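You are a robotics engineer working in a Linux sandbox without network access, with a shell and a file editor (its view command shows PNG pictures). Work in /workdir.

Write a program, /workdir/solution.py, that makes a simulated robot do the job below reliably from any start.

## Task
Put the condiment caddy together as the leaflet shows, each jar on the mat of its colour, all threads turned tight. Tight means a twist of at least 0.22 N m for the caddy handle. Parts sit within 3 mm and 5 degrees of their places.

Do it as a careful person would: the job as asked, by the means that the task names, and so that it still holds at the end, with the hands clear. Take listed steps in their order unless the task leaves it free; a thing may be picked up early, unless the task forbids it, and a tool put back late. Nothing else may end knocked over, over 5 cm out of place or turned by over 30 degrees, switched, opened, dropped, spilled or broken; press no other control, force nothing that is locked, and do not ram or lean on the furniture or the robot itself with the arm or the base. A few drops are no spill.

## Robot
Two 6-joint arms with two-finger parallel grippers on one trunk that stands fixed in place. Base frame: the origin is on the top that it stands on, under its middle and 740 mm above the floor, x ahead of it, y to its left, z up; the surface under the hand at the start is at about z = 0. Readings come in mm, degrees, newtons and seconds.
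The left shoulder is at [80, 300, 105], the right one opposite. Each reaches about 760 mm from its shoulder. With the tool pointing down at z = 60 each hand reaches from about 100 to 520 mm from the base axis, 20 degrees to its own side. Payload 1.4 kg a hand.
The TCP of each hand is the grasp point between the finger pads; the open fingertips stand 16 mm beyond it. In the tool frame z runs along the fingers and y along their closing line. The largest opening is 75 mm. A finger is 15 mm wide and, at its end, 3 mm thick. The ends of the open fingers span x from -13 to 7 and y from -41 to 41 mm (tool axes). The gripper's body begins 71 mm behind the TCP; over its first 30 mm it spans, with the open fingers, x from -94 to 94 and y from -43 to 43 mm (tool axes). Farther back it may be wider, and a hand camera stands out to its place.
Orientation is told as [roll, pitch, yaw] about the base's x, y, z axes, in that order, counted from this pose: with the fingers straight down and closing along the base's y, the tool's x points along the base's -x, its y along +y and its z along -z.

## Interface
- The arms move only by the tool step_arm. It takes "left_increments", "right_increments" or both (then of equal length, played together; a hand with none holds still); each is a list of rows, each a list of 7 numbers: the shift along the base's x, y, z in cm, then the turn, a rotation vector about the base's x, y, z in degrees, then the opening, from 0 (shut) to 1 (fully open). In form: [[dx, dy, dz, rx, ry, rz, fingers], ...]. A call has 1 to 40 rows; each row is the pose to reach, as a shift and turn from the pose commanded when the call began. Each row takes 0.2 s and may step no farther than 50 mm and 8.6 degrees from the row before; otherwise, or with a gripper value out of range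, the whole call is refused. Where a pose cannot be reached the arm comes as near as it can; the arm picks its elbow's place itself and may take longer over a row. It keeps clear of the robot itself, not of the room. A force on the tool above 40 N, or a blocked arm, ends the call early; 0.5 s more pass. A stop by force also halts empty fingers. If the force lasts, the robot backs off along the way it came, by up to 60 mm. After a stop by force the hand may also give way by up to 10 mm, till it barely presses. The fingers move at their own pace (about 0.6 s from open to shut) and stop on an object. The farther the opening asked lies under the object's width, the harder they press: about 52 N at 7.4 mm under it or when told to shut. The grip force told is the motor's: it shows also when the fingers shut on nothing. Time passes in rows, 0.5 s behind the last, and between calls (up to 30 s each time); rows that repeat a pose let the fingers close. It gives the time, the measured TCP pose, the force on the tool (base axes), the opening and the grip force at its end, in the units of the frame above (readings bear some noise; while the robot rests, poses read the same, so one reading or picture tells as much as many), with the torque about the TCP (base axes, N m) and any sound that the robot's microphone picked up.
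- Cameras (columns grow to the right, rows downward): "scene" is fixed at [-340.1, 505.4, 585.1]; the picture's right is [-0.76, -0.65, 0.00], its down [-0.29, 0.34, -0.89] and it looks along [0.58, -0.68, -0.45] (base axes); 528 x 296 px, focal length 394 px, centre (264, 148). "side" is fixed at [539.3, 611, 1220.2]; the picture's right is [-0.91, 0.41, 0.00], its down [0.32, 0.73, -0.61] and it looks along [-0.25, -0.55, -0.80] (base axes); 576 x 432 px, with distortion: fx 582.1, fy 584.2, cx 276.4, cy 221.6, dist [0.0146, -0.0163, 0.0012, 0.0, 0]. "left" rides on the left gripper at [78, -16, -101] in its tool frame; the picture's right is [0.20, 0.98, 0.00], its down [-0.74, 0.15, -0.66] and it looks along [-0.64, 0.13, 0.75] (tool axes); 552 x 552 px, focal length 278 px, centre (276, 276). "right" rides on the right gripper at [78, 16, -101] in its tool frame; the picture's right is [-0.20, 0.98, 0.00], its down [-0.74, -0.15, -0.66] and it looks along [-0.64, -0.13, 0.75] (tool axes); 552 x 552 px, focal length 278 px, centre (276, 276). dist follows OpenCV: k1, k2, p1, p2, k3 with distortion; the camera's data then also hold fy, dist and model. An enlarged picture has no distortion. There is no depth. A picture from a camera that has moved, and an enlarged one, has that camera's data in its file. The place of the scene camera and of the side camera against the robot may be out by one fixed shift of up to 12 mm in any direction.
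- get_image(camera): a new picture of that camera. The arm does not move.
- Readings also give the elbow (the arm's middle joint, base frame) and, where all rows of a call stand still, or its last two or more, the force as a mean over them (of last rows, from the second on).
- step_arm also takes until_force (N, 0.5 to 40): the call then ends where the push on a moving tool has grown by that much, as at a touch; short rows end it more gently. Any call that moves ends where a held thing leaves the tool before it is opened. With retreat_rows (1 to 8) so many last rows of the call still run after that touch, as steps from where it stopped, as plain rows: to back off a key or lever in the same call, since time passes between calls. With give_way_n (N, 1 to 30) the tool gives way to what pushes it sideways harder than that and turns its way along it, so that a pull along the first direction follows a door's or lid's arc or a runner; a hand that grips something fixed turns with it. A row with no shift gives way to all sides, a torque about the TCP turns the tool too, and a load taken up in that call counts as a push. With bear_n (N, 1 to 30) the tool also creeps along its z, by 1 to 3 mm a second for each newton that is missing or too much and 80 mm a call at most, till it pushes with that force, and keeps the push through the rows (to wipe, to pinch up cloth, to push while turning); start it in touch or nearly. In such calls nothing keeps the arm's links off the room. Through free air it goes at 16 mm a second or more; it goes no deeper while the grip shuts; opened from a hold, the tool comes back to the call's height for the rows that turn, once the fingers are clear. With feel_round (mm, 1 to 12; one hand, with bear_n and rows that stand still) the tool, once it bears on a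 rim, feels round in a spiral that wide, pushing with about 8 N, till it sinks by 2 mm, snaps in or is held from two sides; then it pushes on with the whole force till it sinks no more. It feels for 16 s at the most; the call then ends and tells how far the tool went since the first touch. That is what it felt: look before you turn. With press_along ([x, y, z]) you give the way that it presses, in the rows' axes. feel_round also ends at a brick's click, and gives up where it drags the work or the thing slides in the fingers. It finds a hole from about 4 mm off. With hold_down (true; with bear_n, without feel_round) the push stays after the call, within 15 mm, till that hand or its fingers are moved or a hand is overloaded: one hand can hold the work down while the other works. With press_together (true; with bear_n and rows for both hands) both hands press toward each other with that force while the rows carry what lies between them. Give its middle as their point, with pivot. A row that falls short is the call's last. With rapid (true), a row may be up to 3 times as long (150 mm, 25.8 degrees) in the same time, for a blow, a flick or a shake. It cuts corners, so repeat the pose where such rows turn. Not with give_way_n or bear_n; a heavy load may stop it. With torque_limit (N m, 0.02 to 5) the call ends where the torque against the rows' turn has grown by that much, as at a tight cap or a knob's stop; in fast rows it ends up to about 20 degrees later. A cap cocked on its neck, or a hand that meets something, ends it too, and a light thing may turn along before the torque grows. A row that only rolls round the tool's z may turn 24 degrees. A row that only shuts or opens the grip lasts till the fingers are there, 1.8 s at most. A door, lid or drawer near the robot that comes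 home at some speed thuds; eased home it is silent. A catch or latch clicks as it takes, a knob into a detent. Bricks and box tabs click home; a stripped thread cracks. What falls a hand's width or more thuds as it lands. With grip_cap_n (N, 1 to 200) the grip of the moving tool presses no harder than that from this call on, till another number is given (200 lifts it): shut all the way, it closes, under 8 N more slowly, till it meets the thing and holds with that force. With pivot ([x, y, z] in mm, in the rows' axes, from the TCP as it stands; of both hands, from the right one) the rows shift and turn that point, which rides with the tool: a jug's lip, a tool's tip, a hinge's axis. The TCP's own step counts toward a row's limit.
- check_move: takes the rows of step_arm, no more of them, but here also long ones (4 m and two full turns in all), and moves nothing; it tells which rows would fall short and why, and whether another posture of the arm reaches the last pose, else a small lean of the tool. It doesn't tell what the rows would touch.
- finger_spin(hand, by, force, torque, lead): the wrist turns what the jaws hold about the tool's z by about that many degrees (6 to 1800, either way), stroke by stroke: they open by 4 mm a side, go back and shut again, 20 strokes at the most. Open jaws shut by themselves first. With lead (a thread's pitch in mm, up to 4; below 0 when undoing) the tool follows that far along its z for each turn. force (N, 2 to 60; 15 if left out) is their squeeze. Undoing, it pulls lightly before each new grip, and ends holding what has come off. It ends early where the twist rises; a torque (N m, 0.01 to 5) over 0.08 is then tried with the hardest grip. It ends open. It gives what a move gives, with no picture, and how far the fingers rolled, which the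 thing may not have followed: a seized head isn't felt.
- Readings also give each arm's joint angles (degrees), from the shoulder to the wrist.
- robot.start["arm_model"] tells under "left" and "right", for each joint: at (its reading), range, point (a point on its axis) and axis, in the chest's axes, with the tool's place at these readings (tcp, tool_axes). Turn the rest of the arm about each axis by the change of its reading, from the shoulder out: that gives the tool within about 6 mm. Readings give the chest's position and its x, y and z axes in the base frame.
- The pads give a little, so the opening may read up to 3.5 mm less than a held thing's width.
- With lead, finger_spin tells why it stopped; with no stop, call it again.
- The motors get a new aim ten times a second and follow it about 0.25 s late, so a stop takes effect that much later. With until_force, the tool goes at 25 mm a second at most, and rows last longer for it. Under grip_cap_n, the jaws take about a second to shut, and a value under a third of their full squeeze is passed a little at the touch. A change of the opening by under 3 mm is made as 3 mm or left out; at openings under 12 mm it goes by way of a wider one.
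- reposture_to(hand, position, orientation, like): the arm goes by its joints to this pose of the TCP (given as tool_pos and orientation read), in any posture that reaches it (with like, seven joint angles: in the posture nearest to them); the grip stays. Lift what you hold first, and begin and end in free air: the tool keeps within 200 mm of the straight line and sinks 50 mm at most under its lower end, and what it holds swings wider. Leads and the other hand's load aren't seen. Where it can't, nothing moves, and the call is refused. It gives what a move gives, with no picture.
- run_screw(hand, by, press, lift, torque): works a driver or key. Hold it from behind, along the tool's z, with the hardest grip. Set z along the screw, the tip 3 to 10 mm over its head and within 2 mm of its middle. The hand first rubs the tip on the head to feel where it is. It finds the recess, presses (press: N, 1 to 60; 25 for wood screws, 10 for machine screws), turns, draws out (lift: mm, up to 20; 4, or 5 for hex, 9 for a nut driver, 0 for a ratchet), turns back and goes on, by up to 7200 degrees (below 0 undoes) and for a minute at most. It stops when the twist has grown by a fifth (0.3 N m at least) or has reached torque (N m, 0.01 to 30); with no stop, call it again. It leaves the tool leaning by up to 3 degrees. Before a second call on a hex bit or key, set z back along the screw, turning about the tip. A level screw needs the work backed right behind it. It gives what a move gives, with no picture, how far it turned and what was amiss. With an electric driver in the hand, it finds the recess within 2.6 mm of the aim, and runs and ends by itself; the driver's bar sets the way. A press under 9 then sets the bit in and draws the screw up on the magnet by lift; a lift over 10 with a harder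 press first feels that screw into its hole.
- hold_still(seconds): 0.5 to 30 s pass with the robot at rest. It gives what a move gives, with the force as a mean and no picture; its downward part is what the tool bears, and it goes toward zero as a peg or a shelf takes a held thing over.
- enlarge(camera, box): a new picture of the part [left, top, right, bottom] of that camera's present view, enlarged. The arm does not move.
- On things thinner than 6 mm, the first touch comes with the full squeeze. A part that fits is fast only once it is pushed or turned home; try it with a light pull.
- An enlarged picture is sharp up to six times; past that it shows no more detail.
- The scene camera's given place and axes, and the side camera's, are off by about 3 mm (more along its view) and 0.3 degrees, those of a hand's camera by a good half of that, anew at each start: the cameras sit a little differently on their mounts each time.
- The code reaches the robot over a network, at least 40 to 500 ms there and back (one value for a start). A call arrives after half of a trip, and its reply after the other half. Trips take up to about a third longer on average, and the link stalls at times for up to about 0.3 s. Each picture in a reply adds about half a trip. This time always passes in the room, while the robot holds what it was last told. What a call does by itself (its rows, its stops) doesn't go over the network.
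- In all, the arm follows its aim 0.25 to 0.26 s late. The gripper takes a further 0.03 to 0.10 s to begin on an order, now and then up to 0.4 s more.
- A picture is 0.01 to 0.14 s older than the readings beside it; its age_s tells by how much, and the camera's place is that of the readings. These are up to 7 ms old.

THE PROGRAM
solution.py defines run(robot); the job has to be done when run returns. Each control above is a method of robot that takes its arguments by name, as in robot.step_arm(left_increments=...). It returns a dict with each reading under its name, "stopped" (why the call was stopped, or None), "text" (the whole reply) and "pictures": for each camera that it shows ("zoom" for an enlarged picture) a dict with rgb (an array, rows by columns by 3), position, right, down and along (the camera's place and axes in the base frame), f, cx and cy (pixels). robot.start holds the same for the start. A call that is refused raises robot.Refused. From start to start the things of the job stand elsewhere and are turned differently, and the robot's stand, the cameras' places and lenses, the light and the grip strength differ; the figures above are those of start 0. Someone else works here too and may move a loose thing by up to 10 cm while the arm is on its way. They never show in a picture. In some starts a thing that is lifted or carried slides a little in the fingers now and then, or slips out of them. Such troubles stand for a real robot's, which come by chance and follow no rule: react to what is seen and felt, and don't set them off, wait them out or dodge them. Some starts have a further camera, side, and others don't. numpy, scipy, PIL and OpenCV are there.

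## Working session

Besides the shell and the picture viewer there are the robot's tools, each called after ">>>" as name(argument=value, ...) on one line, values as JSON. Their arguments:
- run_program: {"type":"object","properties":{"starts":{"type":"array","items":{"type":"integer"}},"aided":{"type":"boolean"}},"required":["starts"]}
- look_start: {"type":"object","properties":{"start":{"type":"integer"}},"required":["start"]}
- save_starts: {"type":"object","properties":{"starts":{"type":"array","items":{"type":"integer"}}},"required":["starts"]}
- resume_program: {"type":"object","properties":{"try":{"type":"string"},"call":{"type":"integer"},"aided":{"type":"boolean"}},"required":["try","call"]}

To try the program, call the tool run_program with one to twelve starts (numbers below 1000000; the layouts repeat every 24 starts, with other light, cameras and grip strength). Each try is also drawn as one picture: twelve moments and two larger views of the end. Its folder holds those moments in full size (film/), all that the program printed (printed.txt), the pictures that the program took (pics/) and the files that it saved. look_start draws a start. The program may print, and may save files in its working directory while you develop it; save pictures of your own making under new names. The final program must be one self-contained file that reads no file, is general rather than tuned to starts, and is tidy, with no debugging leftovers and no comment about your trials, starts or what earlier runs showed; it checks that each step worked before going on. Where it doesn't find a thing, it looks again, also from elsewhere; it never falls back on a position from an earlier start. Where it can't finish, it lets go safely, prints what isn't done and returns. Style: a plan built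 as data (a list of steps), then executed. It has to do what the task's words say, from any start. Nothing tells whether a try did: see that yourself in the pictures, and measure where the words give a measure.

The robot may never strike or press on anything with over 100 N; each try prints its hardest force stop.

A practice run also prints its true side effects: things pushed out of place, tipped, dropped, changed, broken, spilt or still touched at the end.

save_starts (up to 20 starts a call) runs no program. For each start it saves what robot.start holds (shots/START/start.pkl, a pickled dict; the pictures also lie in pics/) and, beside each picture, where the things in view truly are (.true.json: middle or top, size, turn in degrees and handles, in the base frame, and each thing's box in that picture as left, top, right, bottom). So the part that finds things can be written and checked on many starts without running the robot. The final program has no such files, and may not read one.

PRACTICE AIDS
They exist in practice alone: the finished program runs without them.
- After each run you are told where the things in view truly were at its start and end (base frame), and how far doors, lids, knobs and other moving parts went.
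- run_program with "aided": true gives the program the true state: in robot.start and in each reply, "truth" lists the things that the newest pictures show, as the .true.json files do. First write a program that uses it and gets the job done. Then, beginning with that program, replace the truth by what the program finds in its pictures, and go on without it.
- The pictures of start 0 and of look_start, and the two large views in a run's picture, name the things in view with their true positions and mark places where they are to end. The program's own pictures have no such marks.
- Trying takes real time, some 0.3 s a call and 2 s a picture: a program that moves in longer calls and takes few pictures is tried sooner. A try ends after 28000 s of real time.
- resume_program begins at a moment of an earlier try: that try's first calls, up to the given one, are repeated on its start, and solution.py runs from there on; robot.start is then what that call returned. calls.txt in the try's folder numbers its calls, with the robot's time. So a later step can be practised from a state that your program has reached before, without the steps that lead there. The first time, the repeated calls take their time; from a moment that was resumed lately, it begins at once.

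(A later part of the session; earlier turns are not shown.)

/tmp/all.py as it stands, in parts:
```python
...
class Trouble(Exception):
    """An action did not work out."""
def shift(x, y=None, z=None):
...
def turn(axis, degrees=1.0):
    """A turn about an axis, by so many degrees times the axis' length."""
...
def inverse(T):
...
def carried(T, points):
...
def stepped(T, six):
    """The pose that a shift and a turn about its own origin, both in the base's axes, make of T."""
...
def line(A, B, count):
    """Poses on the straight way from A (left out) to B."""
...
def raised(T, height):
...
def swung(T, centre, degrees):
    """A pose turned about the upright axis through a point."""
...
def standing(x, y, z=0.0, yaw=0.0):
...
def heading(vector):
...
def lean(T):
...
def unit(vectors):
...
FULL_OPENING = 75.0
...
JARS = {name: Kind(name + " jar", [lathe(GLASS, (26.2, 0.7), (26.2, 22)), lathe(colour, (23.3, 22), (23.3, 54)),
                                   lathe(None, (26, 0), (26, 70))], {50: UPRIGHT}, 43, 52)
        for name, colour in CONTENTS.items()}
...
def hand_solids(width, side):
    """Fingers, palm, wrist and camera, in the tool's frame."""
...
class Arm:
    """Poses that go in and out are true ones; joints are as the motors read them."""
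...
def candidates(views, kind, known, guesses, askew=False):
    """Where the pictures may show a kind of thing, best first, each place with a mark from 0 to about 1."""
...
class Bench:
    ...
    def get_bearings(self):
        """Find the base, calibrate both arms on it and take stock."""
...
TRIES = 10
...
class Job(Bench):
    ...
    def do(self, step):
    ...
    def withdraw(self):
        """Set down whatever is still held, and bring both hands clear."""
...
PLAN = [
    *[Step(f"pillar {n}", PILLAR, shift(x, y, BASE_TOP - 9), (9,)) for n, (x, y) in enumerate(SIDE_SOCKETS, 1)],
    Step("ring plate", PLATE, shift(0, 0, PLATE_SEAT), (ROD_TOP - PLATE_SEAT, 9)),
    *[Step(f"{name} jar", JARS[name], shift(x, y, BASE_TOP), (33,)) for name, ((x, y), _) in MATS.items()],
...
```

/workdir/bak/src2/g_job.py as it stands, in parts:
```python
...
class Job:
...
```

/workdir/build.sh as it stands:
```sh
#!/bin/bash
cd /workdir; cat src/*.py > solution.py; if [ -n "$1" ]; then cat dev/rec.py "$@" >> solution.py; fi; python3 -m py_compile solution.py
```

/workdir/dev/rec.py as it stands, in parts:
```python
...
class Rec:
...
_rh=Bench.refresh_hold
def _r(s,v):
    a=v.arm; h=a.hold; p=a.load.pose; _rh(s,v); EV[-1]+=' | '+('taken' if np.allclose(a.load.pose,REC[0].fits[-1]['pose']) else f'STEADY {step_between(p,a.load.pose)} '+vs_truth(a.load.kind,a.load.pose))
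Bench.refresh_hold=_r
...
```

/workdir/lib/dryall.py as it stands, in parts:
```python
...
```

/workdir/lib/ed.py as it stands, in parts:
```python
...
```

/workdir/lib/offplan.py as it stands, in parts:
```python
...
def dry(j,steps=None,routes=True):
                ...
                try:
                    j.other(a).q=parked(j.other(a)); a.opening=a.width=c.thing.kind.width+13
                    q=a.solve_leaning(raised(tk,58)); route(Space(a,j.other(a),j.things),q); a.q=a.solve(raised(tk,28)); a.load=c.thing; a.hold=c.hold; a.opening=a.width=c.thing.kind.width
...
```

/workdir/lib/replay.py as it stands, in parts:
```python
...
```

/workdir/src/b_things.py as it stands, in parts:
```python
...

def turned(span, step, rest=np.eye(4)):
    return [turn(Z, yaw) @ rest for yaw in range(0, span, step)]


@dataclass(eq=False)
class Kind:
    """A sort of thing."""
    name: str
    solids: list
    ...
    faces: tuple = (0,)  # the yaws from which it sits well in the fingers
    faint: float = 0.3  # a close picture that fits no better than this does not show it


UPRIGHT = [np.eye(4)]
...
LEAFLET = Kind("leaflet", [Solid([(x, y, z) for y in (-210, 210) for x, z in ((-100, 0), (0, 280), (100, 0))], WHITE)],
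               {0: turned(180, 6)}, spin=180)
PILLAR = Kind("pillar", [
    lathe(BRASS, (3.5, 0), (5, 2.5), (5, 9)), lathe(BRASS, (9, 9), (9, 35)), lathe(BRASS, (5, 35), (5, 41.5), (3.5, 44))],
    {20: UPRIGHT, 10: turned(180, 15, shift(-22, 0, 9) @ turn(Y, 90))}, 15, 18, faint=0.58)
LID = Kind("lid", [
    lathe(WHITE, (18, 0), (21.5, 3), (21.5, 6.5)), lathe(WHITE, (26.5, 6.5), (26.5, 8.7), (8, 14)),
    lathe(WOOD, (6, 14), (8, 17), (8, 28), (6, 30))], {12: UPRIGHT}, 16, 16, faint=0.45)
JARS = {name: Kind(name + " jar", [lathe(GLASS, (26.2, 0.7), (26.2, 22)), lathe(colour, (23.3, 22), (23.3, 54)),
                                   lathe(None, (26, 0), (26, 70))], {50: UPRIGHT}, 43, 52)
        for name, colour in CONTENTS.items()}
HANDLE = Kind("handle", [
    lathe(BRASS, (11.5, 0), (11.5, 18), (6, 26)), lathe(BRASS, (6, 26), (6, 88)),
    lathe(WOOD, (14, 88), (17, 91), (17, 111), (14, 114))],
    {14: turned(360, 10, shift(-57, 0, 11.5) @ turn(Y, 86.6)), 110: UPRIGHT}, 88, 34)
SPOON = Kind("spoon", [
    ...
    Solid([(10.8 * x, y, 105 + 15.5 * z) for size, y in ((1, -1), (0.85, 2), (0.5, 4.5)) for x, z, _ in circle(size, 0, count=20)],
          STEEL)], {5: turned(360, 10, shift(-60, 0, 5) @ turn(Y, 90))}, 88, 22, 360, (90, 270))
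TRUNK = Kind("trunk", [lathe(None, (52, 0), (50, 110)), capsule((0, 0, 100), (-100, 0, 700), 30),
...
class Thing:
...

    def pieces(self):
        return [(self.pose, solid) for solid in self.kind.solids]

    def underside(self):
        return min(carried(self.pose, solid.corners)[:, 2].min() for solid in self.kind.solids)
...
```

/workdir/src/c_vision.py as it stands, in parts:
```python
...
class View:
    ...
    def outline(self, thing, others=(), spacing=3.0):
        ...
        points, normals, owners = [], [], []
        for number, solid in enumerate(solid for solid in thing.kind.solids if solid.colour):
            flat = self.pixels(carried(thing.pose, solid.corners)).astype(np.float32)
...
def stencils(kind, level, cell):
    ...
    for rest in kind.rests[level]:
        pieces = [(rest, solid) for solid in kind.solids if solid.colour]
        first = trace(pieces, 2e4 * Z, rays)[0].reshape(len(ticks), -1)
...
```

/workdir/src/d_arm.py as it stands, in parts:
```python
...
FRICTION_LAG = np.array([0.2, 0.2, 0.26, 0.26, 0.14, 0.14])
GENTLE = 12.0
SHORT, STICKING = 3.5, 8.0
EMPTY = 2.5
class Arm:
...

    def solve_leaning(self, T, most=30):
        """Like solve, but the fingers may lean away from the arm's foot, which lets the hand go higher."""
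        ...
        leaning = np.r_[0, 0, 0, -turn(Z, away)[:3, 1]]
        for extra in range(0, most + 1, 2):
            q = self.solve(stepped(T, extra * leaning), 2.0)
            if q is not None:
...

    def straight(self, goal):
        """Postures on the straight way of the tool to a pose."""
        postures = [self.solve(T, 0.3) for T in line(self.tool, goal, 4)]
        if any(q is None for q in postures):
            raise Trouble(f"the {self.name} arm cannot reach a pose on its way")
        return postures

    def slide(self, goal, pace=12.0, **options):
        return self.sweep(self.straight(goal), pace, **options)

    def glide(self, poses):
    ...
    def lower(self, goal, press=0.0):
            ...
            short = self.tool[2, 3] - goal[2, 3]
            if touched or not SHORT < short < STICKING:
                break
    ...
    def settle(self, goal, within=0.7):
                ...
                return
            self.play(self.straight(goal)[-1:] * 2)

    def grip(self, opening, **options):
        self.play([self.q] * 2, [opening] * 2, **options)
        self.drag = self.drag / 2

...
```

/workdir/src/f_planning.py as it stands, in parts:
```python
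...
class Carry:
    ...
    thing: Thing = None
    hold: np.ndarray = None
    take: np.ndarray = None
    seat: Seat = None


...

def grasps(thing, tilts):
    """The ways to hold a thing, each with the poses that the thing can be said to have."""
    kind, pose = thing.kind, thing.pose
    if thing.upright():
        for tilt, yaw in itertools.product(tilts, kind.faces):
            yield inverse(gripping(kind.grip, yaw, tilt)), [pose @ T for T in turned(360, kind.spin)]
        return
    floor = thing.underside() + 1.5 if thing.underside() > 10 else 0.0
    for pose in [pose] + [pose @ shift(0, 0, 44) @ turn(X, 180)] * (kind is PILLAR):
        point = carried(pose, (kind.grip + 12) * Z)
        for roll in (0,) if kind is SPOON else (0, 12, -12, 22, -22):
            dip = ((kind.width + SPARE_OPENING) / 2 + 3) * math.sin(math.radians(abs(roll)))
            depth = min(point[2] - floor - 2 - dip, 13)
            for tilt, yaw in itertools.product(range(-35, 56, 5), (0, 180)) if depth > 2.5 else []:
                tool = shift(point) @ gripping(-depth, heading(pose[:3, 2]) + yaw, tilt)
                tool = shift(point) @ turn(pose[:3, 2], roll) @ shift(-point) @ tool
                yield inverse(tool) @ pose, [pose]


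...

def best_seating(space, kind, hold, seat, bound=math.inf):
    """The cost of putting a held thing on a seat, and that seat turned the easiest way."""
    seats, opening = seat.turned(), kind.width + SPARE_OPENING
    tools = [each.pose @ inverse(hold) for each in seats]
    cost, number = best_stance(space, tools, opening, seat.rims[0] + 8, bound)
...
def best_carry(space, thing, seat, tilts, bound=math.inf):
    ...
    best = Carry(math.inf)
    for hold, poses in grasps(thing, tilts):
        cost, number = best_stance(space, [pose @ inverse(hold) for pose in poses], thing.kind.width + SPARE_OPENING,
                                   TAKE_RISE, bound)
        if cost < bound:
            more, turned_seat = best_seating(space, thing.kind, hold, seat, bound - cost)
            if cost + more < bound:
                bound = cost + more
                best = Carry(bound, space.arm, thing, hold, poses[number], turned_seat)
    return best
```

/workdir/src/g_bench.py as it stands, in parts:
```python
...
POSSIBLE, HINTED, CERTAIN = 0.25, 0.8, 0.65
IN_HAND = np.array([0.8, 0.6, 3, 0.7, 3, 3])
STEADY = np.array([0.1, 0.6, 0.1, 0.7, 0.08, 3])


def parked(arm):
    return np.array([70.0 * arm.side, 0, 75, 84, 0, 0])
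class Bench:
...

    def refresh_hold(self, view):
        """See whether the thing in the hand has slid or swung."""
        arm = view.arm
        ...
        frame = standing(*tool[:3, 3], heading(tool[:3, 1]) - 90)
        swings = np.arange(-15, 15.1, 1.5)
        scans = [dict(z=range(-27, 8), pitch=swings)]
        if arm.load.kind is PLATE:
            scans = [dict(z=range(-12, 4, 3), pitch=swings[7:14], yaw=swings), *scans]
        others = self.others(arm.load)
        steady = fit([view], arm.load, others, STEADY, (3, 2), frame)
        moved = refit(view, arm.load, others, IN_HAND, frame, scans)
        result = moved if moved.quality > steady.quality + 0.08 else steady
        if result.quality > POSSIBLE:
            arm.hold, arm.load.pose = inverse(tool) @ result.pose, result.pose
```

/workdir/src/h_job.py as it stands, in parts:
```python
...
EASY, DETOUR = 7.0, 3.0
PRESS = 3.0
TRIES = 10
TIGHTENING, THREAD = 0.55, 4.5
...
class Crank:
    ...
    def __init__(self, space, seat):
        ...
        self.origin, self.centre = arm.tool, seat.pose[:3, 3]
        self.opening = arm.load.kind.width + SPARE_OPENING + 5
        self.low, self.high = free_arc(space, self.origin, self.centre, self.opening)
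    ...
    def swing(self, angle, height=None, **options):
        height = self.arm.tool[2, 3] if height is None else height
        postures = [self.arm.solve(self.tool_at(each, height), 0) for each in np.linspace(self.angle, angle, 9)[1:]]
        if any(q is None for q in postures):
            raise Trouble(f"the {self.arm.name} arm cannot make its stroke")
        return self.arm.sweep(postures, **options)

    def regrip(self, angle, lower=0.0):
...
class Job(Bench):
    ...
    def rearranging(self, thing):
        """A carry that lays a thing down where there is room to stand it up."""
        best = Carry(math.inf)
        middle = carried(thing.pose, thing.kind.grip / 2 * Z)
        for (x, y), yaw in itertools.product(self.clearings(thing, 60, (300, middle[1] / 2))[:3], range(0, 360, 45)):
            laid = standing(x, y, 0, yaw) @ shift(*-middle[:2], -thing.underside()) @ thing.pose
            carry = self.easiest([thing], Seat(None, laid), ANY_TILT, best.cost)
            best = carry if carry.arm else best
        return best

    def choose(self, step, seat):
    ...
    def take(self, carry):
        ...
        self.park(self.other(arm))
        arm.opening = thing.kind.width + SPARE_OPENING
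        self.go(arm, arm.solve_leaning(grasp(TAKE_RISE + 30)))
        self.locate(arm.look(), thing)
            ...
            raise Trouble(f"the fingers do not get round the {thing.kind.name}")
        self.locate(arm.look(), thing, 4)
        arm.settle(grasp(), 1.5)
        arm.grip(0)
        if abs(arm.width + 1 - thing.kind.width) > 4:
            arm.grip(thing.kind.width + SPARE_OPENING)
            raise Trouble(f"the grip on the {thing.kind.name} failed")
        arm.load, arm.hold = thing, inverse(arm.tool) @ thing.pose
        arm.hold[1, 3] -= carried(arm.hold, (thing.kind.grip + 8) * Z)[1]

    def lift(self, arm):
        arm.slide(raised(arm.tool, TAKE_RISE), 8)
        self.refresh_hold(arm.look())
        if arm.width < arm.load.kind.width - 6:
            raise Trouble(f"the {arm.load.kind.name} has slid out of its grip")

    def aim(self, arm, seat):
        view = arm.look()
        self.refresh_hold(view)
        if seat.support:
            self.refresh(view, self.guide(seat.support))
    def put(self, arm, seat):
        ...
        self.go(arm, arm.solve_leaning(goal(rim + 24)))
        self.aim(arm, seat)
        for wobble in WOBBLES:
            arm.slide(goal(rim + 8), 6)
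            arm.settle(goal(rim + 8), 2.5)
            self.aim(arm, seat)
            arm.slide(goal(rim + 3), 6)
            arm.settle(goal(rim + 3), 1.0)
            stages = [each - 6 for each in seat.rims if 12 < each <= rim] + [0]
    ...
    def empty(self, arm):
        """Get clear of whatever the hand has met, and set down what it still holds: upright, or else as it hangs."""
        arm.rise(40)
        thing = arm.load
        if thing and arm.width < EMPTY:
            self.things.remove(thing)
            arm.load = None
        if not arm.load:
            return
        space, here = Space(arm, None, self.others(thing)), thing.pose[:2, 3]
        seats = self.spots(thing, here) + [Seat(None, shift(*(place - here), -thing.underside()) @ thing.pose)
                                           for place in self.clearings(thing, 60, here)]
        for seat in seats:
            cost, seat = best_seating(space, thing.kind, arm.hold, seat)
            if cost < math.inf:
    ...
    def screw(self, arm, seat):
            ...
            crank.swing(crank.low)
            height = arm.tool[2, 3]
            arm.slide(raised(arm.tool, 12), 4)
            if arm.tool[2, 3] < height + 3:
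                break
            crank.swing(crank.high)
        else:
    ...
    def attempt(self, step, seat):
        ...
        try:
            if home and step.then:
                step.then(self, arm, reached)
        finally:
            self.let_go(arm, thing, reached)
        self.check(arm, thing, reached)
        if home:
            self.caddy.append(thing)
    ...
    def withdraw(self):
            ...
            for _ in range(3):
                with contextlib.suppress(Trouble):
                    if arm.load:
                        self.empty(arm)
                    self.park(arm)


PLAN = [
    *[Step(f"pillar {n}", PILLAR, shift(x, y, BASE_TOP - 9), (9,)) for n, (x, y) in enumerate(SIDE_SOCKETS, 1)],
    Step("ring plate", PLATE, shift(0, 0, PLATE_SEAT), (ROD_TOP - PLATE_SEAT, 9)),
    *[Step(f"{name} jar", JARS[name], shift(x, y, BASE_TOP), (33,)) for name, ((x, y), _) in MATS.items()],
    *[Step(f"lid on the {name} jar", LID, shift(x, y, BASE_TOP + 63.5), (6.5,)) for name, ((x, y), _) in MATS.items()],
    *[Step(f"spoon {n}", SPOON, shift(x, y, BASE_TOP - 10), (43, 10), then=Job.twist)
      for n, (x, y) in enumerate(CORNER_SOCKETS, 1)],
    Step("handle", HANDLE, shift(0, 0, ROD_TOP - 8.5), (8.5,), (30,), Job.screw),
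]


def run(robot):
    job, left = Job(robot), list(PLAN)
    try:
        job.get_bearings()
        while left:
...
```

```bash
cd /workdir && python3 - <<'E'
import sys; sys.path.insert(0,'lib')
from ed import sub
f='src/b_things.py'
sub(f,'''def turned(span, step, rest=np.eye(4)):
    return [turn(Z, yaw) @ rest for yaw in range(0, span, step)]
''','''def turned(span, step, rest=np.eye(4)):
    return [turn(Z, yaw) @ rest for yaw in range(0, span, step)]


def fallen(middle, height, angle=90.0):
    """The pose of a thing that has toppled by an angle, with a point of its axis at a height over the origin."""
    return shift(0, 0, height) @ turn(Y, angle) @ shift(0, 0, -middle)
''')
sub(f,'''    faint: float = 0.3  # a close picture that fits no better than this does not show it
''','''    faint: float = 0.3  # a close picture that fits no better than this does not show it
    waists: tuple = ()  # where along its axis it can be gripped when it lies, and its width there; the best first
''')
sub(f,"{0: turned(180, 6)}, spin=180)","{0: turned(78, 6, turn(Z, -36))}, spin=180)")
sub(f,"{20: UPRIGHT, 10: turned(180, 15, shift(-22, 0, 9) @ turn(Y, 90))}, 15, 18, faint=0.58)",
"{20: UPRIGHT, 10: turned(180, 15, fallen(22, 9))}, 15, 18, faint=0.58, waists=((27, 18), (32, 18)))")
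sub(f,'''    lathe(WHITE, (18, 0), (21.5, 3), (21.5, 6.5)), lathe(WHITE, (26.5, 6.5), (26.5, 8.7), (8, 14)),
    lathe(WOOD, (6, 14), (8, 17), (8, 28), (6, 30))], {12: UPRIGHT}, 16, 16, faint=0.45)''',
'''    lathe(None, (18, 0), (26.5, 6.5), (26.5, 8.7)), lathe(WHITE, (26.5, 8.7), (8, 14)),
    lathe(WOOD, (6, 14), (8, 17), (8, 28), (6, 30))],
    {12: UPRIGHT, 19: turned(360, 30, fallen(8.7, 19, 134))}, 16, 16, faint=0.45, waists=((7.5, 53),))''')
sub(f,'''                                   lathe(None, (26, 0), (26, 70))], {50: UPRIGHT}, 43, 52)
''','''                                   lathe(None, (26, 0), (26, 70))],
                   {50: UPRIGHT, 30: turned(360, 15, fallen(35, 26))}, 43, 52, waists=((55, 52), (35, 52), (15, 52)))
''')
sub(f,"{14: turned(360, 10, shift(-57, 0, 11.5) @ turn(Y, 86.6)), 110: UPRIGHT}, 88, 34)",
"{14: turned(360, 10, fallen(57, 14.9, 86.6)), 110: UPRIGHT}, 88, 34, waists=((100, 34), (57, 12), (10, 23)))")
sub(f,"STEEL)], {5: turned(360, 10, shift(-60, 0, 5) @ turn(Y, 90))}, 88, 22, 360, (90, 270))",
"""STEEL)], {5: turned(360, 10, fallen(60, 5) @ turn(Z, 90))}, 88, 22, 360, (90, 270),
    waists=((100, 22), (70, 10), (40, 10), (12, 10)))""")

f='src/d_arm.py'
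sub(f,'''    def straight(self, goal):
        """Postures on the straight way of the tool to a pose."""
        postures = [self.solve(T, 0.3) for T in line(self.tool, goal, 4)]
        if any(q is None for q in postures):
            raise Trouble(f"the {self.name} arm cannot reach a pose on its way")
        return postures

    def slide(self, goal, pace=12.0, **options):
        return self.sweep(self.straight(goal), pace, **options)
''','''    def through(self, poses):
        """The postures for some poses, leaning a little where there is no other way."""
        postures = [self.solve_leaning(T, 8, 0.3) for T in poses]
        if any(q is None for q in postures):
            raise Trouble(f"the {self.name} arm cannot reach a pose on its way")
        return postures

    def slide(self, goal, pace=12.0, **options):
        return self.sweep(self.through(line(self.tool, goal, 4)), pace, **options)

    def held_down(self):
        """Try the thing in the hand with a light pull."""
        height = self.tool[2, 3]
        self.slide(raised(self.tool, 12), 4)
        return self.tool[2, 3] < height + 3
''')
sub(f,"def solve_leaning(self, T, most=30):","def solve_leaning(self, T, most=30, margin=2.0):")
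sub(f,'''        for extra in range(0, most + 1, 2):
            q = self.solve(stepped(T, extra * leaning), 2.0)''','''        for extra in range(0, most + 1, 2):
            q = self.solve(stepped(T, extra * leaning), margin)''')
sub(f,"self.play(self.straight(goal)[-1:] * 2)","self.play(self.through([goal]) * 2)")
sub(f,"if touched or not SHORT < short < STICKING:","if touched or self.force[2] > BEARING or not SHORT < short < STICKING:")
sub(f,"GENTLE = 12.0\n","GENTLE, BEARING = 12.0, 5.0\n")
sub(f,'''    def grip(self, opening, **options):
        self.play([self.q] * 2, [opening] * 2, **options)
''','''    def grip(self, opening):
        self.play([self.q] * 2, [min(opening, FULL_OPENING)] * 2)
''')

f='src/f_planning.py'
sub(f,'''    hold: np.ndarray = None
    take: np.ndarray = None
''','''    hold: np.ndarray = None
    width: float = None
    take: np.ndarray = None
''')
sub(f,'''def grasps(thing, tilts):
    """The ways to hold a thing, each with the poses that the thing can be said to have."""
    kind, pose = thing.kind, thing.pose
    if thing.upright():
        for tilt, yaw in itertools.product(tilts, kind.faces):
            yield inverse(gripping(kind.grip, yaw, tilt)), [pose @ T for T in turned(360, kind.spin)]
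        return
    floor = thing.underside() + 1.5 if thing.underside() > 10 else 0.0
    for pose in [pose] + [pose @ shift(0, 0, 44) @ turn(X, 180)] * (kind is PILLAR):
        point = carried(pose, (kind.grip + 12) * Z)
        for roll in (0,) if kind is SPOON else (0, 12, -12, 22, -22):
            dip = ((kind.width + SPARE_OPENING) / 2 + 3) * math.sin(math.radians(abs(roll)))
            depth = min(point[2] - floor - 2 - dip, 13)
            for tilt, yaw in itertools.product(range(-35, 56, 5), (0, 180)) if depth > 2.5 else []:
                tool = shift(point) @ gripping(-depth, heading(pose[:3, 2]) + yaw, tilt)
                tool = shift(point) @ turn(pose[:3, 2], roll) @ shift(-point) @ tool
                yield inverse(tool) @ pose, [pose]
''','''def grasps(thing, tilts, waists):
    """The ways to hold a thing, each with the width that is gripped and the poses that the thing can be said to have."""
    kind, pose = thing.kind, thing.pose
    if thing.upright():
        for tilt, yaw in itertools.product(tilts, kind.faces):
            yield inverse(gripping(kind.grip, yaw, tilt)), kind.width, [pose @ T for T in turned(360, kind.spin)]
        return
    floor = thing.underside() + 1.5 if thing.underside() > 10 else 0.0
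    ends = [pose] + [pose @ shift(0, 0, 44) @ turn(X, 180)] * (kind is PILLAR)
    for pose, (height, width), roll in itertools.product(ends, waists, (0,) if kind is SPOON else (0, 12, -12, 22, -22)):
        point = carried(pose, height * Z)
        dip = ((width + SPARE_OPENING) / 2 + 3) * math.sin(math.radians(abs(roll)))
        depth = min(point[2] - floor - 2 - dip, 13)
        for tilt, yaw in itertools.product(range(-35, 56, 5), (0, 180)) if depth > 2.5 else []:
            tool = shift(point) @ gripping(-depth, heading(pose[:3, 2]) + yaw, tilt)
            tool = shift(point) @ turn(pose[:3, 2], roll) @ shift(-point) @ tool
            yield inverse(tool) @ pose, width, [pose]
''')
sub(f,'''def best_seating(space, kind, hold, seat, bound=math.inf):
    """The cost of putting a held thing on a seat, and that seat turned the easiest way."""
    seats, opening = seat.turned(), kind.width + SPARE_OPENING
''','''def best_seating(space, hold, width, seat, bound=math.inf):
    """The cost of putting a held thing on a seat, and that seat turned the easiest way."""
    seats, opening = seat.turned(), width + SPARE_OPENING
''')
sub(f,'''    for hold, poses in grasps(thing, tilts):
        cost, number = best_stance(space, [pose @ inverse(hold) for pose in poses], thing.kind.width + SPARE_OPENING,
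                                   TAKE_RISE, bound)
        if cost < bound:
            more, turned_seat = best_seating(space, thing.kind, hold, seat, bound - cost)
            if cost + more < bound:
                bound = cost + more
                best = Carry(bound, space.arm, thing, hold, poses[number], turned_seat)
''','''    waists = thing.kind.waists if lean(seat.pose) > 45 else thing.kind.waists[:1]
    for hold, width, poses in grasps(thing, tilts, waists):
        cost, number = best_stance(space, [pose @ inverse(hold) for pose in poses], width + SPARE_OPENING, TAKE_RISE, bound)
        if cost < bound:
            more, turned_seat = best_seating(space, hold, width, seat, bound - cost)
            if cost + more < bound:
                bound = cost + more
                best = Carry(bound, space.arm, thing, hold, width, poses[number], turned_seat)
''')

f='src/g_bench.py'
sub(f,'''IN_HAND = np.array([0.8, 0.6, 3, 0.7, 3, 3])
STEADY = np.array([0.1, 0.6, 0.1, 0.7, 0.08, 3])
''','''STEADY = np.array([0.1, 0.6, 0.1, 0.7, 0.08, 3])
SLID = np.array([0.1, 0.6, 3, 0.7, 0.08, 3])
SWUNG = np.array([0.8, 0.6, 3, 0.7, 3, 3])
''')
sub(f,'''    def refresh_hold(self, view):
        """See whether the thing in the hand has slid or swung."""''','''    def refresh_hold(self, view, jolted):
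        """See whether the thing in the hand has slid, or swung if it is heavy or has been jolted."""''')
sub(f,'''        swings = np.arange(-15, 15.1, 1.5)
        scans = [dict(z=range(-27, 8), pitch=swings)]
        if arm.load.kind is PLATE:
            scans = [dict(z=range(-12, 4, 3), pitch=swings[7:14], yaw=swings), *scans]
        others = self.others(arm.load)
        steady = fit([view], arm.load, others, STEADY, (3, 2), frame)
        moved = refit(view, arm.load, others, IN_HAND, frame, scans)
''','''        swings = np.arange(-15, 15.1, 1.5)
        spread, scans = SLID, [dict(z=range(-27, 8))]
        if jolted or arm.load.kind in (PLATE, HANDLE):
            spread, scans = SWUNG, [dict(z=range(-27, 8), pitch=swings)]
        if arm.load.kind is PLATE:
            scans.insert(0, dict(z=range(-12, 4, 3), pitch=swings[7:14], yaw=swings))
        others = self.others(arm.load)
        steady = fit([view], arm.load, others, STEADY, (3, 2), frame)
        moved = refit(view, arm.load, others, spread, frame, scans)
''')

f='src/h_job.py'
sub(f,"self.opening = arm.load.kind.width + SPARE_OPENING + 5","self.opening = arm.width + SPARE_OPENING + 5")
sub(f,'''        postures = [self.arm.solve(self.tool_at(each, height), 0) for each in np.linspace(self.angle, angle, 9)[1:]]
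        if any(q is None for q in postures):
            raise Trouble(f"the {self.arm.name} arm cannot make its stroke")
        return self.arm.sweep(postures, **options)
''','''        poses = [self.tool_at(each, height) for each in np.linspace(self.angle, angle, 9)[1:]]
        return self.arm.sweep(self.arm.through(poses), **options)
''')
sub(f,'''        """A carry that lays a thing down where there is room to stand it up."""
        best = Carry(math.inf)
        middle = carried(thing.pose, thing.kind.grip / 2 * Z)
        for (x, y), yaw in itertools.product(self.clearings(thing, 60, (300, middle[1] / 2))[:3], range(0, 360, 45)):
            laid = standing(x, y, 0, yaw) @ shift(*-middle[:2], -thing.underside()) @ thing.pose
            carry = self.easiest([thing], Seat(None, laid), ANY_TILT, best.cost)
            best = carry if carry.arm else best
        return best
''','''        """A carry that lays a thing down where there is room to stand it up; a lid so that it tips back on its plug."""
        best = Carry(math.inf)
        slope = 55 if thing.kind is LID else 90
        level = Thing(thing.kind, turn(unit(np.cross(Z, thing.pose[:3, 2])), slope - lean(thing.pose)) @ thing.pose)
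        centred = shift(*-carried(level.pose, thing.kind.grip / 2 * Z)[:2], -level.underside()) @ level.pose
        for (x, y), yaw in itertools.product(self.clearings(thing, 60, (300, thing.pose[1, 3] / 2))[:3], range(0, 360, 45)):
            carry = self.easiest([thing], Seat(None, standing(x, y, 0, yaw) @ centred, spin=360), ANY_TILT, best.cost)
            best = carry if carry.arm else best
        return best
''')
sub(f,"arm.opening = thing.kind.width + SPARE_OPENING\n","arm.opening = carry.width + SPARE_OPENING\n")
sub(f,'''        self.locate(arm.look(), thing, 4)
        arm.settle(grasp(), 1.5)
        arm.grip(0)
        if abs(arm.width + 1 - thing.kind.width) > 4:
            arm.grip(thing.kind.width + SPARE_OPENING)
            raise Trouble(f"the grip on the {thing.kind.name} failed")
        arm.load, arm.hold = thing, inverse(arm.tool) @ thing.pose
        arm.hold[1, 3] -= carried(arm.hold, (thing.kind.grip + 8) * Z)[1]

    def lift(self, arm):
        arm.slide(raised(arm.tool, TAKE_RISE), 8)
        self.refresh_hold(arm.look())
        if arm.width < arm.load.kind.width - 6:
            raise Trouble(f"the {arm.load.kind.name} has slid out of its grip")

    def aim(self, arm, seat):
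        view = arm.look()
        self.refresh_hold(view)
''','''        with contextlib.suppress(Trouble):
            self.locate(arm.look(), thing, 4)
        arm.settle(grasp(), 1.5)
        arm.grip(0)
        if abs(arm.width + 1 - carry.width) > 4:
            arm.grip(carry.width + SPARE_OPENING)
            raise Trouble(f"the grip on the {thing.kind.name} failed")
        arm.load, arm.hold = thing, inverse(arm.tool) @ thing.pose
        arm.hold[1, 3] -= carried(arm.hold, inverse(arm.hold)[2, 3] * Z)[1]

    def lift(self, arm):
        width = arm.width
        arm.slide(raised(arm.tool, TAKE_RISE), 8)
        self.refresh_hold(arm.look(), not arm.load.upright())
        if arm.width < width - 5:
            raise Trouble(f"the {arm.load.kind.name} has slid out of its grip")

    def aim(self, arm, seat, jolted=False):
        view = arm.look()
        self.refresh_hold(view, jolted)
''')
sub(f,'''            self.aim(arm, seat)
            arm.slide(goal(rim + 3), 6)
            arm.settle(goal(rim + 3), 1.0)
            stages = [each - 6 for each in seat.rims if 12 < each <= rim] + [0]
            if all(arm.lower(goal(stage), PRESS) < SHORT for stage in stages) or not seat.support:
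                return
''','''            self.aim(arm, seat, any(wobble) and thing.kind is not SPOON)
            arm.slide(goal(rim + 3), 6)
            arm.settle(goal(rim + 3), 1.0)
            stages = [each - 6 for each in seat.rims if 12 < each <= rim] + [0]
            if all(-TOO_DEEP < arm.lower(goal(stage), PRESS) < SHORT for stage in stages) or not seat.support:
                return
''')
sub(f,"PRESS = 3.0\n","PRESS, TOO_DEEP = 3.0, 9.0\n")
sub(f,"        arm.grip(thing.kind.width + SPARE_OPENING)\n        arm.rise(60)","        arm.grip(arm.width + 1 + SPARE_OPENING)\n        arm.rise(60)")
sub(f,'''        arm.rise(40)
        thing = arm.load
        if thing and arm.width < EMPTY:
            self.things.remove(thing)
            arm.load = None
        if not arm.load:
            return
''','''        thing = arm.load
        if thing and arm.width > EMPTY and arm.held_down():
            arm.load = None
            arm.grip(arm.width + 1 + SPARE_OPENING)
        arm.rise(40)
        if arm.width < EMPTY:
            arm.load = None
        if not arm.load:
            return
''')
sub(f,"cost, seat = best_seating(space, thing.kind, arm.hold, seat)","cost, seat = best_seating(space, arm.hold, arm.width + 1, seat)")
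sub(f,'''            height = arm.tool[2, 3]
            arm.slide(raised(arm.tool, 12), 4)
            if arm.tool[2, 3] < height + 3:
                break
''','''            if arm.held_down():
                break
''')
sub(f,'''        try:
            if home and step.then:
                step.then(self, arm, reached)
        finally:
            self.let_go(arm, thing, reached)
''','''        if home and step.then:
            step.then(self, arm, reached)
        self.let_go(arm, thing, reached)
''')
sub('dev/rec.py',"""def _r(s,v):
    a=v.arm; h=a.hold; p=a.load.pose; _rh(s,v);""","""def _r(s,v,j):
    a=v.arm; h=a.hold; p=a.load.pose; _rh(s,v,j);""")
sub('lib/offplan.py',"c.thing.kind.width+13","c.width+13")
sub('lib/offplan.py',"a.width=c.thing.kind.width","a.width=c.width")
E
cat lib/slides.py; ./build.sh dev/full.py
```

```text
import sys,re,glob
for f in sorted(sum((glob.glob(f'/workdir/runs/{r}*/log.txt') for r in sys.argv[1:]),[])):
    out=[]
    for l in open(f):
        m=re.match(r'\[(\d+)\]\s+fit#(\d+) (.*) held q([\d.]+) moved \[(.*?)\]',l)
        if m:
            v=[float(x) for x in m[5].split()]; e=re.findall(r'err \[(.*?)\]',l); e=[float(x) for x in e[-1].split()] if e else [0]
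            if ('| taken' in l and (abs(v[2])>3 or max(map(abs,v[3:]))>5)) or float(m[4])<0.4 or max(map(abs,e))>5: out.append(f"[{m[1]}]#{m[2]} {m[3]} q{m[4]} {'T' if '| taken' in l else 's'} {v[0]},{v[2]},{v[4]},{v[5]} e{e}")
    print('==',f.split('/')[-2]); print('\n'.join('   '+o for o in out))
```

```bash
cd /workdir && python3 - <<'E'
import sys; sys.path.insert(0,'lib')
from ed import sub
f='src/h_job.py'
sub(f,'''        if arm.width < EMPTY:
            arm.load = None
        if not arm.load:''','''        if arm.load and arm.width < EMPTY:
            self.things.remove(thing)
            arm.load = None
        if not arm.load:''')
sub(f,'''            carry = self.easiest([thing], Seat(None, standing(x, y, 0, yaw) @ centred, spin=360), ANY_TILT, best.cost)
''','''            seat = Seat(None, standing(x, y, 0, yaw) @ centred, spin=thing.kind.spin)
            carry = self.easiest([thing], seat, ANY_TILT, best.cost)
''')
f='src/f_planning.py'
sub(f,'''def grasps(thing, tilts, waists):
    """The ways to hold a thing, each with the width that is gripped and the poses that the thing can be said to have."""
    kind, pose = thing.kind, thing.pose
    if thing.upright():
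        for tilt, yaw in itertools.product(tilts, kind.faces):
            yield inverse(gripping(kind.grip, yaw, tilt)), kind.width, [pose @ T for T in turned(360, kind.spin)]
        return
    floor''','''def grasps(thing, tilts, waists):
    """The ways to hold a thing, each with the width that is gripped and the poses that the thing can be said to have."""
    kind, pose = thing.kind, thing.pose
    if thing.upright():
        for tilt, yaw in itertools.product(tilts, kind.faces):
            yield inverse(gripping(kind.grip, yaw, tilt)), kind.width, [pose @ T for T in turned(360, kind.spin)]
        return
    itself = Obstacles([thing])
    floor''')
sub(f,'''            yield inverse(tool) @ pose, width, [pose]
''','''            if itself.distance(carried(tool, skin_of(hand_solids(width + 6, 0))), 1) > 0:
                yield inverse(tool) @ pose, width, [pose]
''')
E
cat > /tmp/a.py <<'E'
import sys; sys.path.insert(0,'/workdir/lib')
from offplan import *
import dv
# lid fits with the new model, and the lying jar
for run in ('025_start0','025_start11'):
    fit_view(run,0); F=dv._cache[run][1]; L=dv._cache[run][0]; out=[]
    for i,f in enumerate(F):
        if f['kind']=='lid':
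            v,t,o,f=fit_view(run,i)
            tr=[x for x in L[f['n']][2].get('truth') or [] if x['name']=='jar lid' and np.linalg.norm(t.pose[:3,3]+(0,0,15)-x['centre'])<12]
            if not tr: continue
            fr=standing(*v.tool[:3,3],heading(v.tool[:3,1])-90) if f['held'] else shift(t.pose[:3,3])
            r=refit(v,Thing(LID,f['prior']),o,SWUNG if f['held'] else ON_TABLE,fr,[dict(z=range(-27,8),pitch=np.arange(-15,15.1,1.5))] if f['held'] else [])
            out.append(f"{'H' if f['held'] else ''} q{f['q']:.2f}>{r.quality:.2f} z{f['pose'][2,3]+15-tr[0]['centre'][2]:.1f}>{r.pose[2,3]+15-tr[0]['centre'][2]:.1f} t{lean(f['pose']):.0f}>{lean(r.pose):.0f}({tr[0]['tilt']})")
    print(' | '.join(out))
run='025_start8'
arms,V,L=views_new(run,273); V=[v for v in V if v.n>262]
known=[t for t in snap_things(run,217) if t.kind is not JARS['red']]
k=JARS['red']; g=[x for level in k.rests for x in sightings(V,k,level,known,4)]
for l,p in g: print('%.2f'%l,p[:3,3],round(lean(p)))
c=candidates(V,k,known,g,True)
for m,t in c: print('cand %.2f'%m,carried(t.pose,35*Z),heading(t.pose[:3,2]),lean(t.pose))
save(grid([crop(v,c[0][1],300,known) for v in V[:3]],3))
E
timeout 500 python3 /tmp/a.py
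```

```text
 q0.96>1.00 z1.0>1.1 t0>0(0) |  q0.87>0.93 z0.5>0.5 t0>0(0) | H q0.84>0.93 z1.8>0.2 t2>1(1) | H q0.83>0.95 z1.4>-0.0 t1>1(1) | H q0.85>1.00 z1.5>0.0 t1>1(0) |  q0.97>0.98 z0.0>0.4 t0>0(0) |  q0.86>0.99 z0.7>1.0 t0>0(0) |  q0.77>0.93 z0.5>0.9 t0>0(0) | H q0.84>0.98 z1.0>-0.5 t3>1(1) | H q1.00>1.00 z-2.8>-2.8 t0>0(1) | H q0.69>1.00 z-0.6>-2.3 t8>1(1) |  q0.83>0.44 z-3.0>-2.9 t1>1(12) |  q0.98>0.98 z2.0>2.2 t12>12(12) |  q0.88>0.99 z1.4>1.6 t12>12(12) | H q0.93>1.00 z0.3>-0.4 t13>13(12) | H q0.86>1.00 z1.3>-0.2 t1>0(1) | H q0.84>0.97 z1.5>-0.2 t2>1(1) |  q0.99>0.99 z0.1>0.4 t0>0(0) |  q0.86>0.63 z-0.3>0.2 t0>0(0) |  q0.78>0.90 z-0.4>-0.3 t0>0(0) | H q0.82>0.95 z-0.9>-2.4 t2>1(1) | H q0.78>0.94 z0.7>-1.3 t2>1(1) | H q0.64>0.82 z-1.6>-1.8 t2>0(1) |  q0.85>0.87 z0.4>0.8 t0>1(0)
 q1.00>1.00 z0.6>0.9 t0>0(0) |  q0.90>0.92 z0.8>0.7 t0>0(0) | H q0.86>1.00 z1.4>-0.1 t1>0(0) | H q0.88>0.94 z1.1>0.1 t1>0(0) | H q0.89>0.94 z1.9>0.6 t1>0(0) |  q0.99>0.99 z1.3>1.6 t0>0(0) |  q1.00>1.00 z0.8>1.1 t0>0(0) |  q0.90>0.93 z0.9>0.9 t0>0(0) | H q0.88>1.00 z1.8>0.1 t2>0(1) | H q0.85>0.98 z1.8>0.6 t1>1(0) | H q0.87>1.00 z2.0>0.6 t2>0(0) |  q1.00>1.00 z0.8>1.0 t0>0(0) |  q1.00>1.00 z0.4>0.7 t0>0(0) |  q0.91>0.96 z0.7>0.7 t0>0(0) | H q0.87>1.00 z2.5>1.0 t1>1(1) | H q0.95>0.99 z0.1>0.3 t1>1(1) | H q0.96>0.99 z0.3>0.4 t1>0(1) |  q0.99>1.00 z0.7>0.8 t0>0(0)
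0.47 [ 265. -317.    0.] 0
0.42 [ 286. -305.    0.] 0
0.40 [ 262. -293.    0.] 0
0.35 [ 313. -320.    0.] 0
0.48 [ 319.3 -290.5   26. ] 90
0.46 [ 240.7 -346.5   26. ] 90
0.45 [112.5 -22.7  26. ] 90
0.44 [123.5 -44.3  26. ] 90
cand 0.25 [ 296.2 -311.2   26.5] -142.3896854160302 89.96383184841844
cand 0.24 [ 277.4 -330.8   25.1] 46.4473414686593 90.03026157798358
cand 0.13 [ 285.3 -309.6   34.8] -113.39477901791865 0.023110846629147353
cand 0.08 [ 315.1 -321.3   35.1] 133.97985044986663 0.015069046272254891
cand 0.08 [ 268.1 -318.2   34.9] -98.09258805075558 0.0017262414285232552
cand 0.07 [124.7 -31.7  26.1] -58.156362299023776 90.00157640116728
cand 0.07 [ 266.6 -296.4   35.2] -83.81562000290722 0.026997039043441057
```

View /workdir/pics/m1.png

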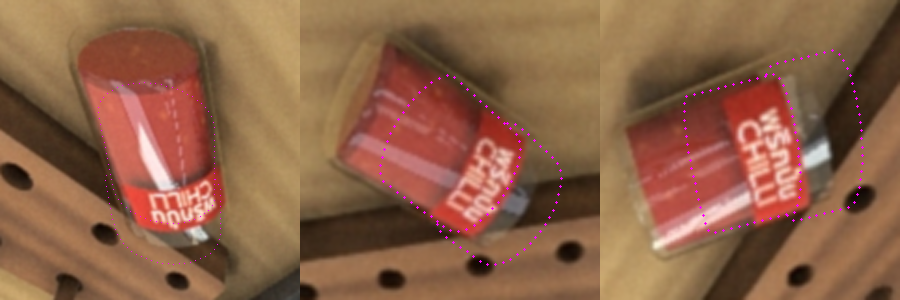

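```bash
cd /workdir && cat > /tmp/a.py <<'E'
import sys; sys.path.insert(0,'/workdir/lib')
from offplan import *
import dv
rows={k:[] for k in JARS}
for run in ('025_start0','025_start4','025_start5','025_start6','025_start9','025_start10','025_start11'):
    fit_view(run,0); F=dv._cache[run][1]
    for name in JARS:
        ids=[i for i,f in enumerate(F) if f['kind']==name+' jar']
        v,t,o,f=fit_view(run,ids[0]); rows[name].append(crop(v,t,220,o,1.1) if 0 else cv2.resize(rectified(v,t.pose,(-35,35),(-40,110),3,step=100),(190,230)))
    dv._cache.clear()
save(grid(sum(rows.values(),[]),7))
E
timeout 500 python3 /tmp/a.py
```

```text
(no output)
```

View /workdir/pics/m1.png

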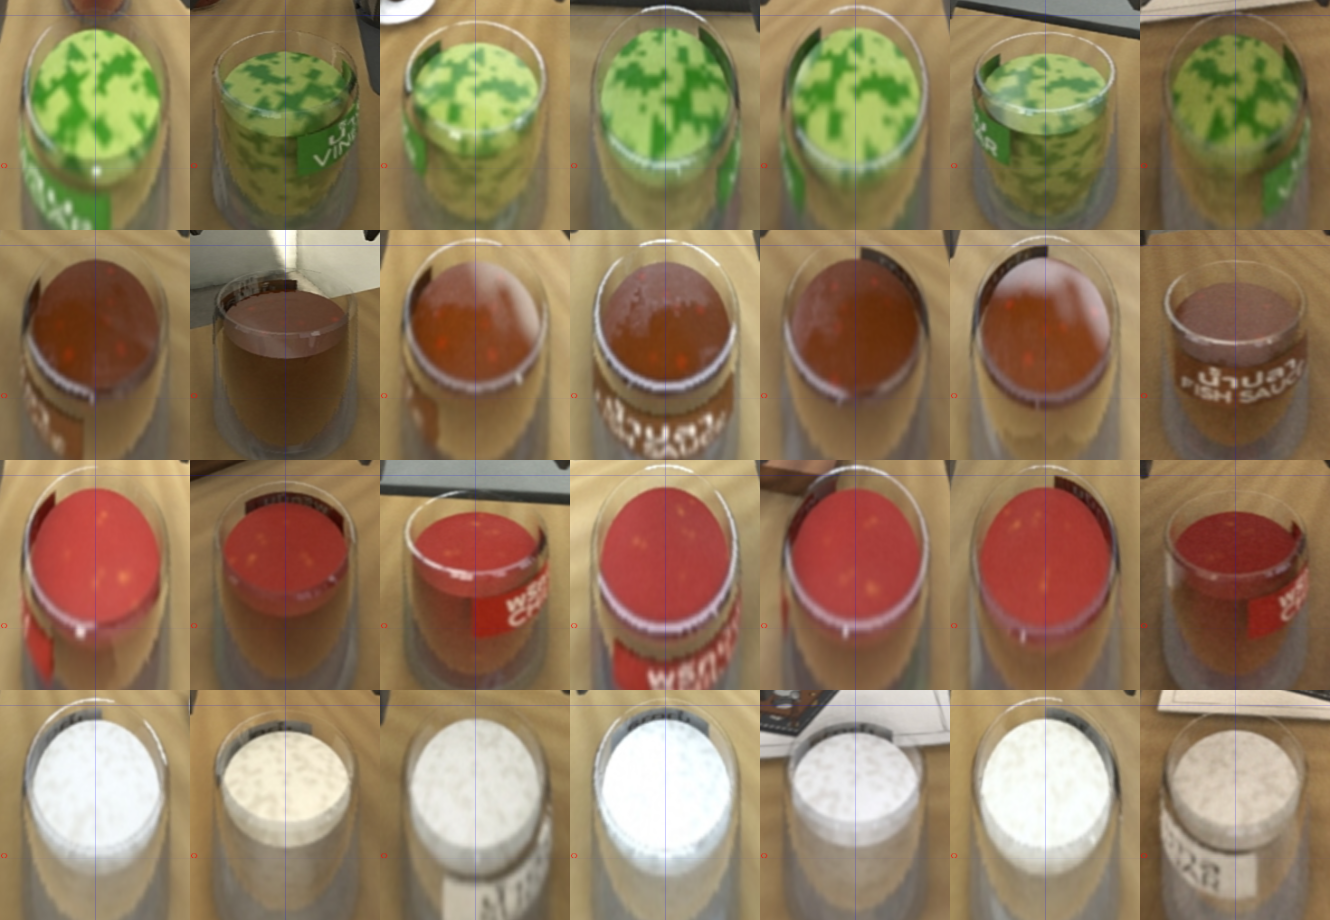

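```bash
cd /workdir && python3 - <<'E'
import sys; sys.path.insert(0,'lib')
from ed import sub
f='src/b_things.py'
sub(f,'''the best first
''','''the best first
    on_side: list = None  # its pieces when it lies, if it looks different then
''')
sub(f,'''waists=((55, 52), (35, 52), (15, 52)))
''','''waists=((55, 52), (35, 52), (15, 52)),
                   on_side=[lathe(colour, (23.3, 4), (23.3, 54)), lathe(None, (26, 0), (26, 70))])
''')
sub(f,'''    def pieces(self):
        return [(self.pose, solid) for solid in self.kind.solids]
''','''    def pieces(self):
        solids = self.kind.on_side if self.kind.on_side and not self.upright() else self.kind.solids
        return [(self.pose, solid) for solid in solids]
''')
f='src/c_vision.py'
sub(f,"enumerate(solid for solid in thing.kind.solids if solid.colour):","enumerate(solid for _, solid in thing.pieces() if solid.colour):")
sub(f,"pieces = [(rest, solid) for solid in kind.solids if solid.colour]","pieces = [piece for piece in Thing(kind, rest).pieces() if piece[1].colour]")
E
cat > dev/stress.py <<'E'
import random
RNG=[None]; DROP={'armed':False}
_play2=Arm.play
def _p2(s,joints,openings=None,**o):
    if s.load and DROP['armed'] and not o and openings is None:
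        if DROP['rows']<len(joints):
            k=DROP['rows']; DROP['armed']=False; j=list(joints[:k+2]); w=min(s.width+8,75); t=s.load
            _play2(s,j,[0]*max(k-1,0)+[w]*(len(j)-max(k-1,0))); s.grip(w); s.grip(0)
            ev('DROPPED',t.kind.name,'from',t.pose[:3,3],'rel base',(inverse(JOB[0].caddy[0].pose)@t.pose)[:2,3].round(),'w%.0f'%s.width)
            b=inverse(JOB[0].caddy[0].pose); known=[carried(x.pose,np.concatenate([q.corners for q in x.kind.solids])) for x in JOB[0].others(t)]; known=[(c.min(0)+c.max(0))/2 for c in known]
            for x in REC[0].truth or []:
                if min(np.linalg.norm(c-x['centre']) for c in known)>9: ev('LANDED',x['name'],x['centre'],'rel',carried(b,x['centre']).round(),'tilt',x['tilt'])
            snap(JOB[0],'dropped'); raise Trouble('dropped')
        DROP['rows']-=len(joints)
    return _play2(s,joints,openings,**o)
Arm.play=_p2
def stress(job,steps,chance):
    global TRIES; TRIES=6; failed=[]
    for step in steps:
        if step.kind is LID and step.text[11:] in failed: continue
        DROP.update(armed=RNG[0].random()<chance(step),rows=RNG[0].randrange(6,34))
        try: job.do(step)
        except Trouble as e:
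            ev('FAILED',step.text,show=True); failed.append(step.text); DROP['armed']=False; job.withdraw()
            if step.kind in (PILLAR,PLATE) or len(failed)>1: break
    DROP['armed']=False; job.withdraw()
def run(robot):
    robot=Rec(robot); job=Job(robot); RNG[0]=random.Random(int(robot.start['left_tool_pos'][0]*10)+SEED)
    import builtins
    def f():
        job.get_bearings(); stress(job,PLAN,CHANCE)
    globals()['print']=lambda *a: builtins.print(*a) if a[0].startswith('[') and 'NOTE' not in a[0] else None
    guarded(robot,f)
SEED=0
CHANCE=lambda step: 0.25 if step.kind is PILLAR else 0.6
E
./build.sh dev/stress.py
cat > /tmp/a.py <<'E'
import sys; sys.path.insert(0,'/workdir/lib')
from offplan import *
run='025_start8'
arms,V,L=views_new(run,273); V=[v for v in V if v.n>262]
known=[t for t in snap_things(run,217) if t.kind is not JARS['red']]
k=JARS['red']; g=[x for level in k.rests for x in sightings(V,k,level,known,4)]
for l,p in g: print('%.2f'%l,p[:3,3],round(lean(p)))
c=candidates(V,k,known,g,True)
for m,t in c[:4]: print('cand %.2f'%m,carried(t.pose,35*Z),heading(t.pose[:3,2]),lean(t.pose))
t=c[0][1]
save(grid([crop(v,t,300,known) for v in V[:3]],3))
E
timeout 500 python3 /tmp/a.py; timeout 300 python3 lib/dryall.py 0 025_start8 | grep "pillar 4\|handle\|total\|!!"
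```

```text
0.47 [ 265. -317.    0.] 0
0.42 [ 286. -305.    0.] 0
0.40 [ 262. -293.    0.] 0
0.35 [ 313. -320.    0.] 0
0.60 [ 294.5 -347.3   26. ] 90
0.51 [ 274. -309.   26.] 90
0.51 [ 270.2 -329.1   26. ] 90
0.46 [ 274. -325.   26.] 90
cand 0.18 [ 275.  -315.5   26. ] 122.29196174400616 89.99637914187599
cand 0.14 [ 277.7 -338.9   25.6] -79.26947991921696 90.01624997279886
cand 0.13 [ 285.3 -309.6   34.8] -113.39477901791865 0.023110846629147353
cand 0.12 [ 272.2 -293.2   25.7] 95.78503993089265 90.00033992113322
   pillar 4         r 7.5 [262.  30.  45.] [143. -17. -45.] spot [ 180. -360.] 27.3s 0.6s 
   pillar 4         r 3.5 [134. -33.   0.] [256.  -4.   0.]  0.9s 0.6s 
   handle           r 9.4 [ 532. -101.  -35.] [411.   3.  52.] spot [210.  90.] 11.6s 2.8s 
   handle           r 3.1 [414.   6.  30.] [312.   7.  30.]  0.2s 0.3s 
  total 92s
```

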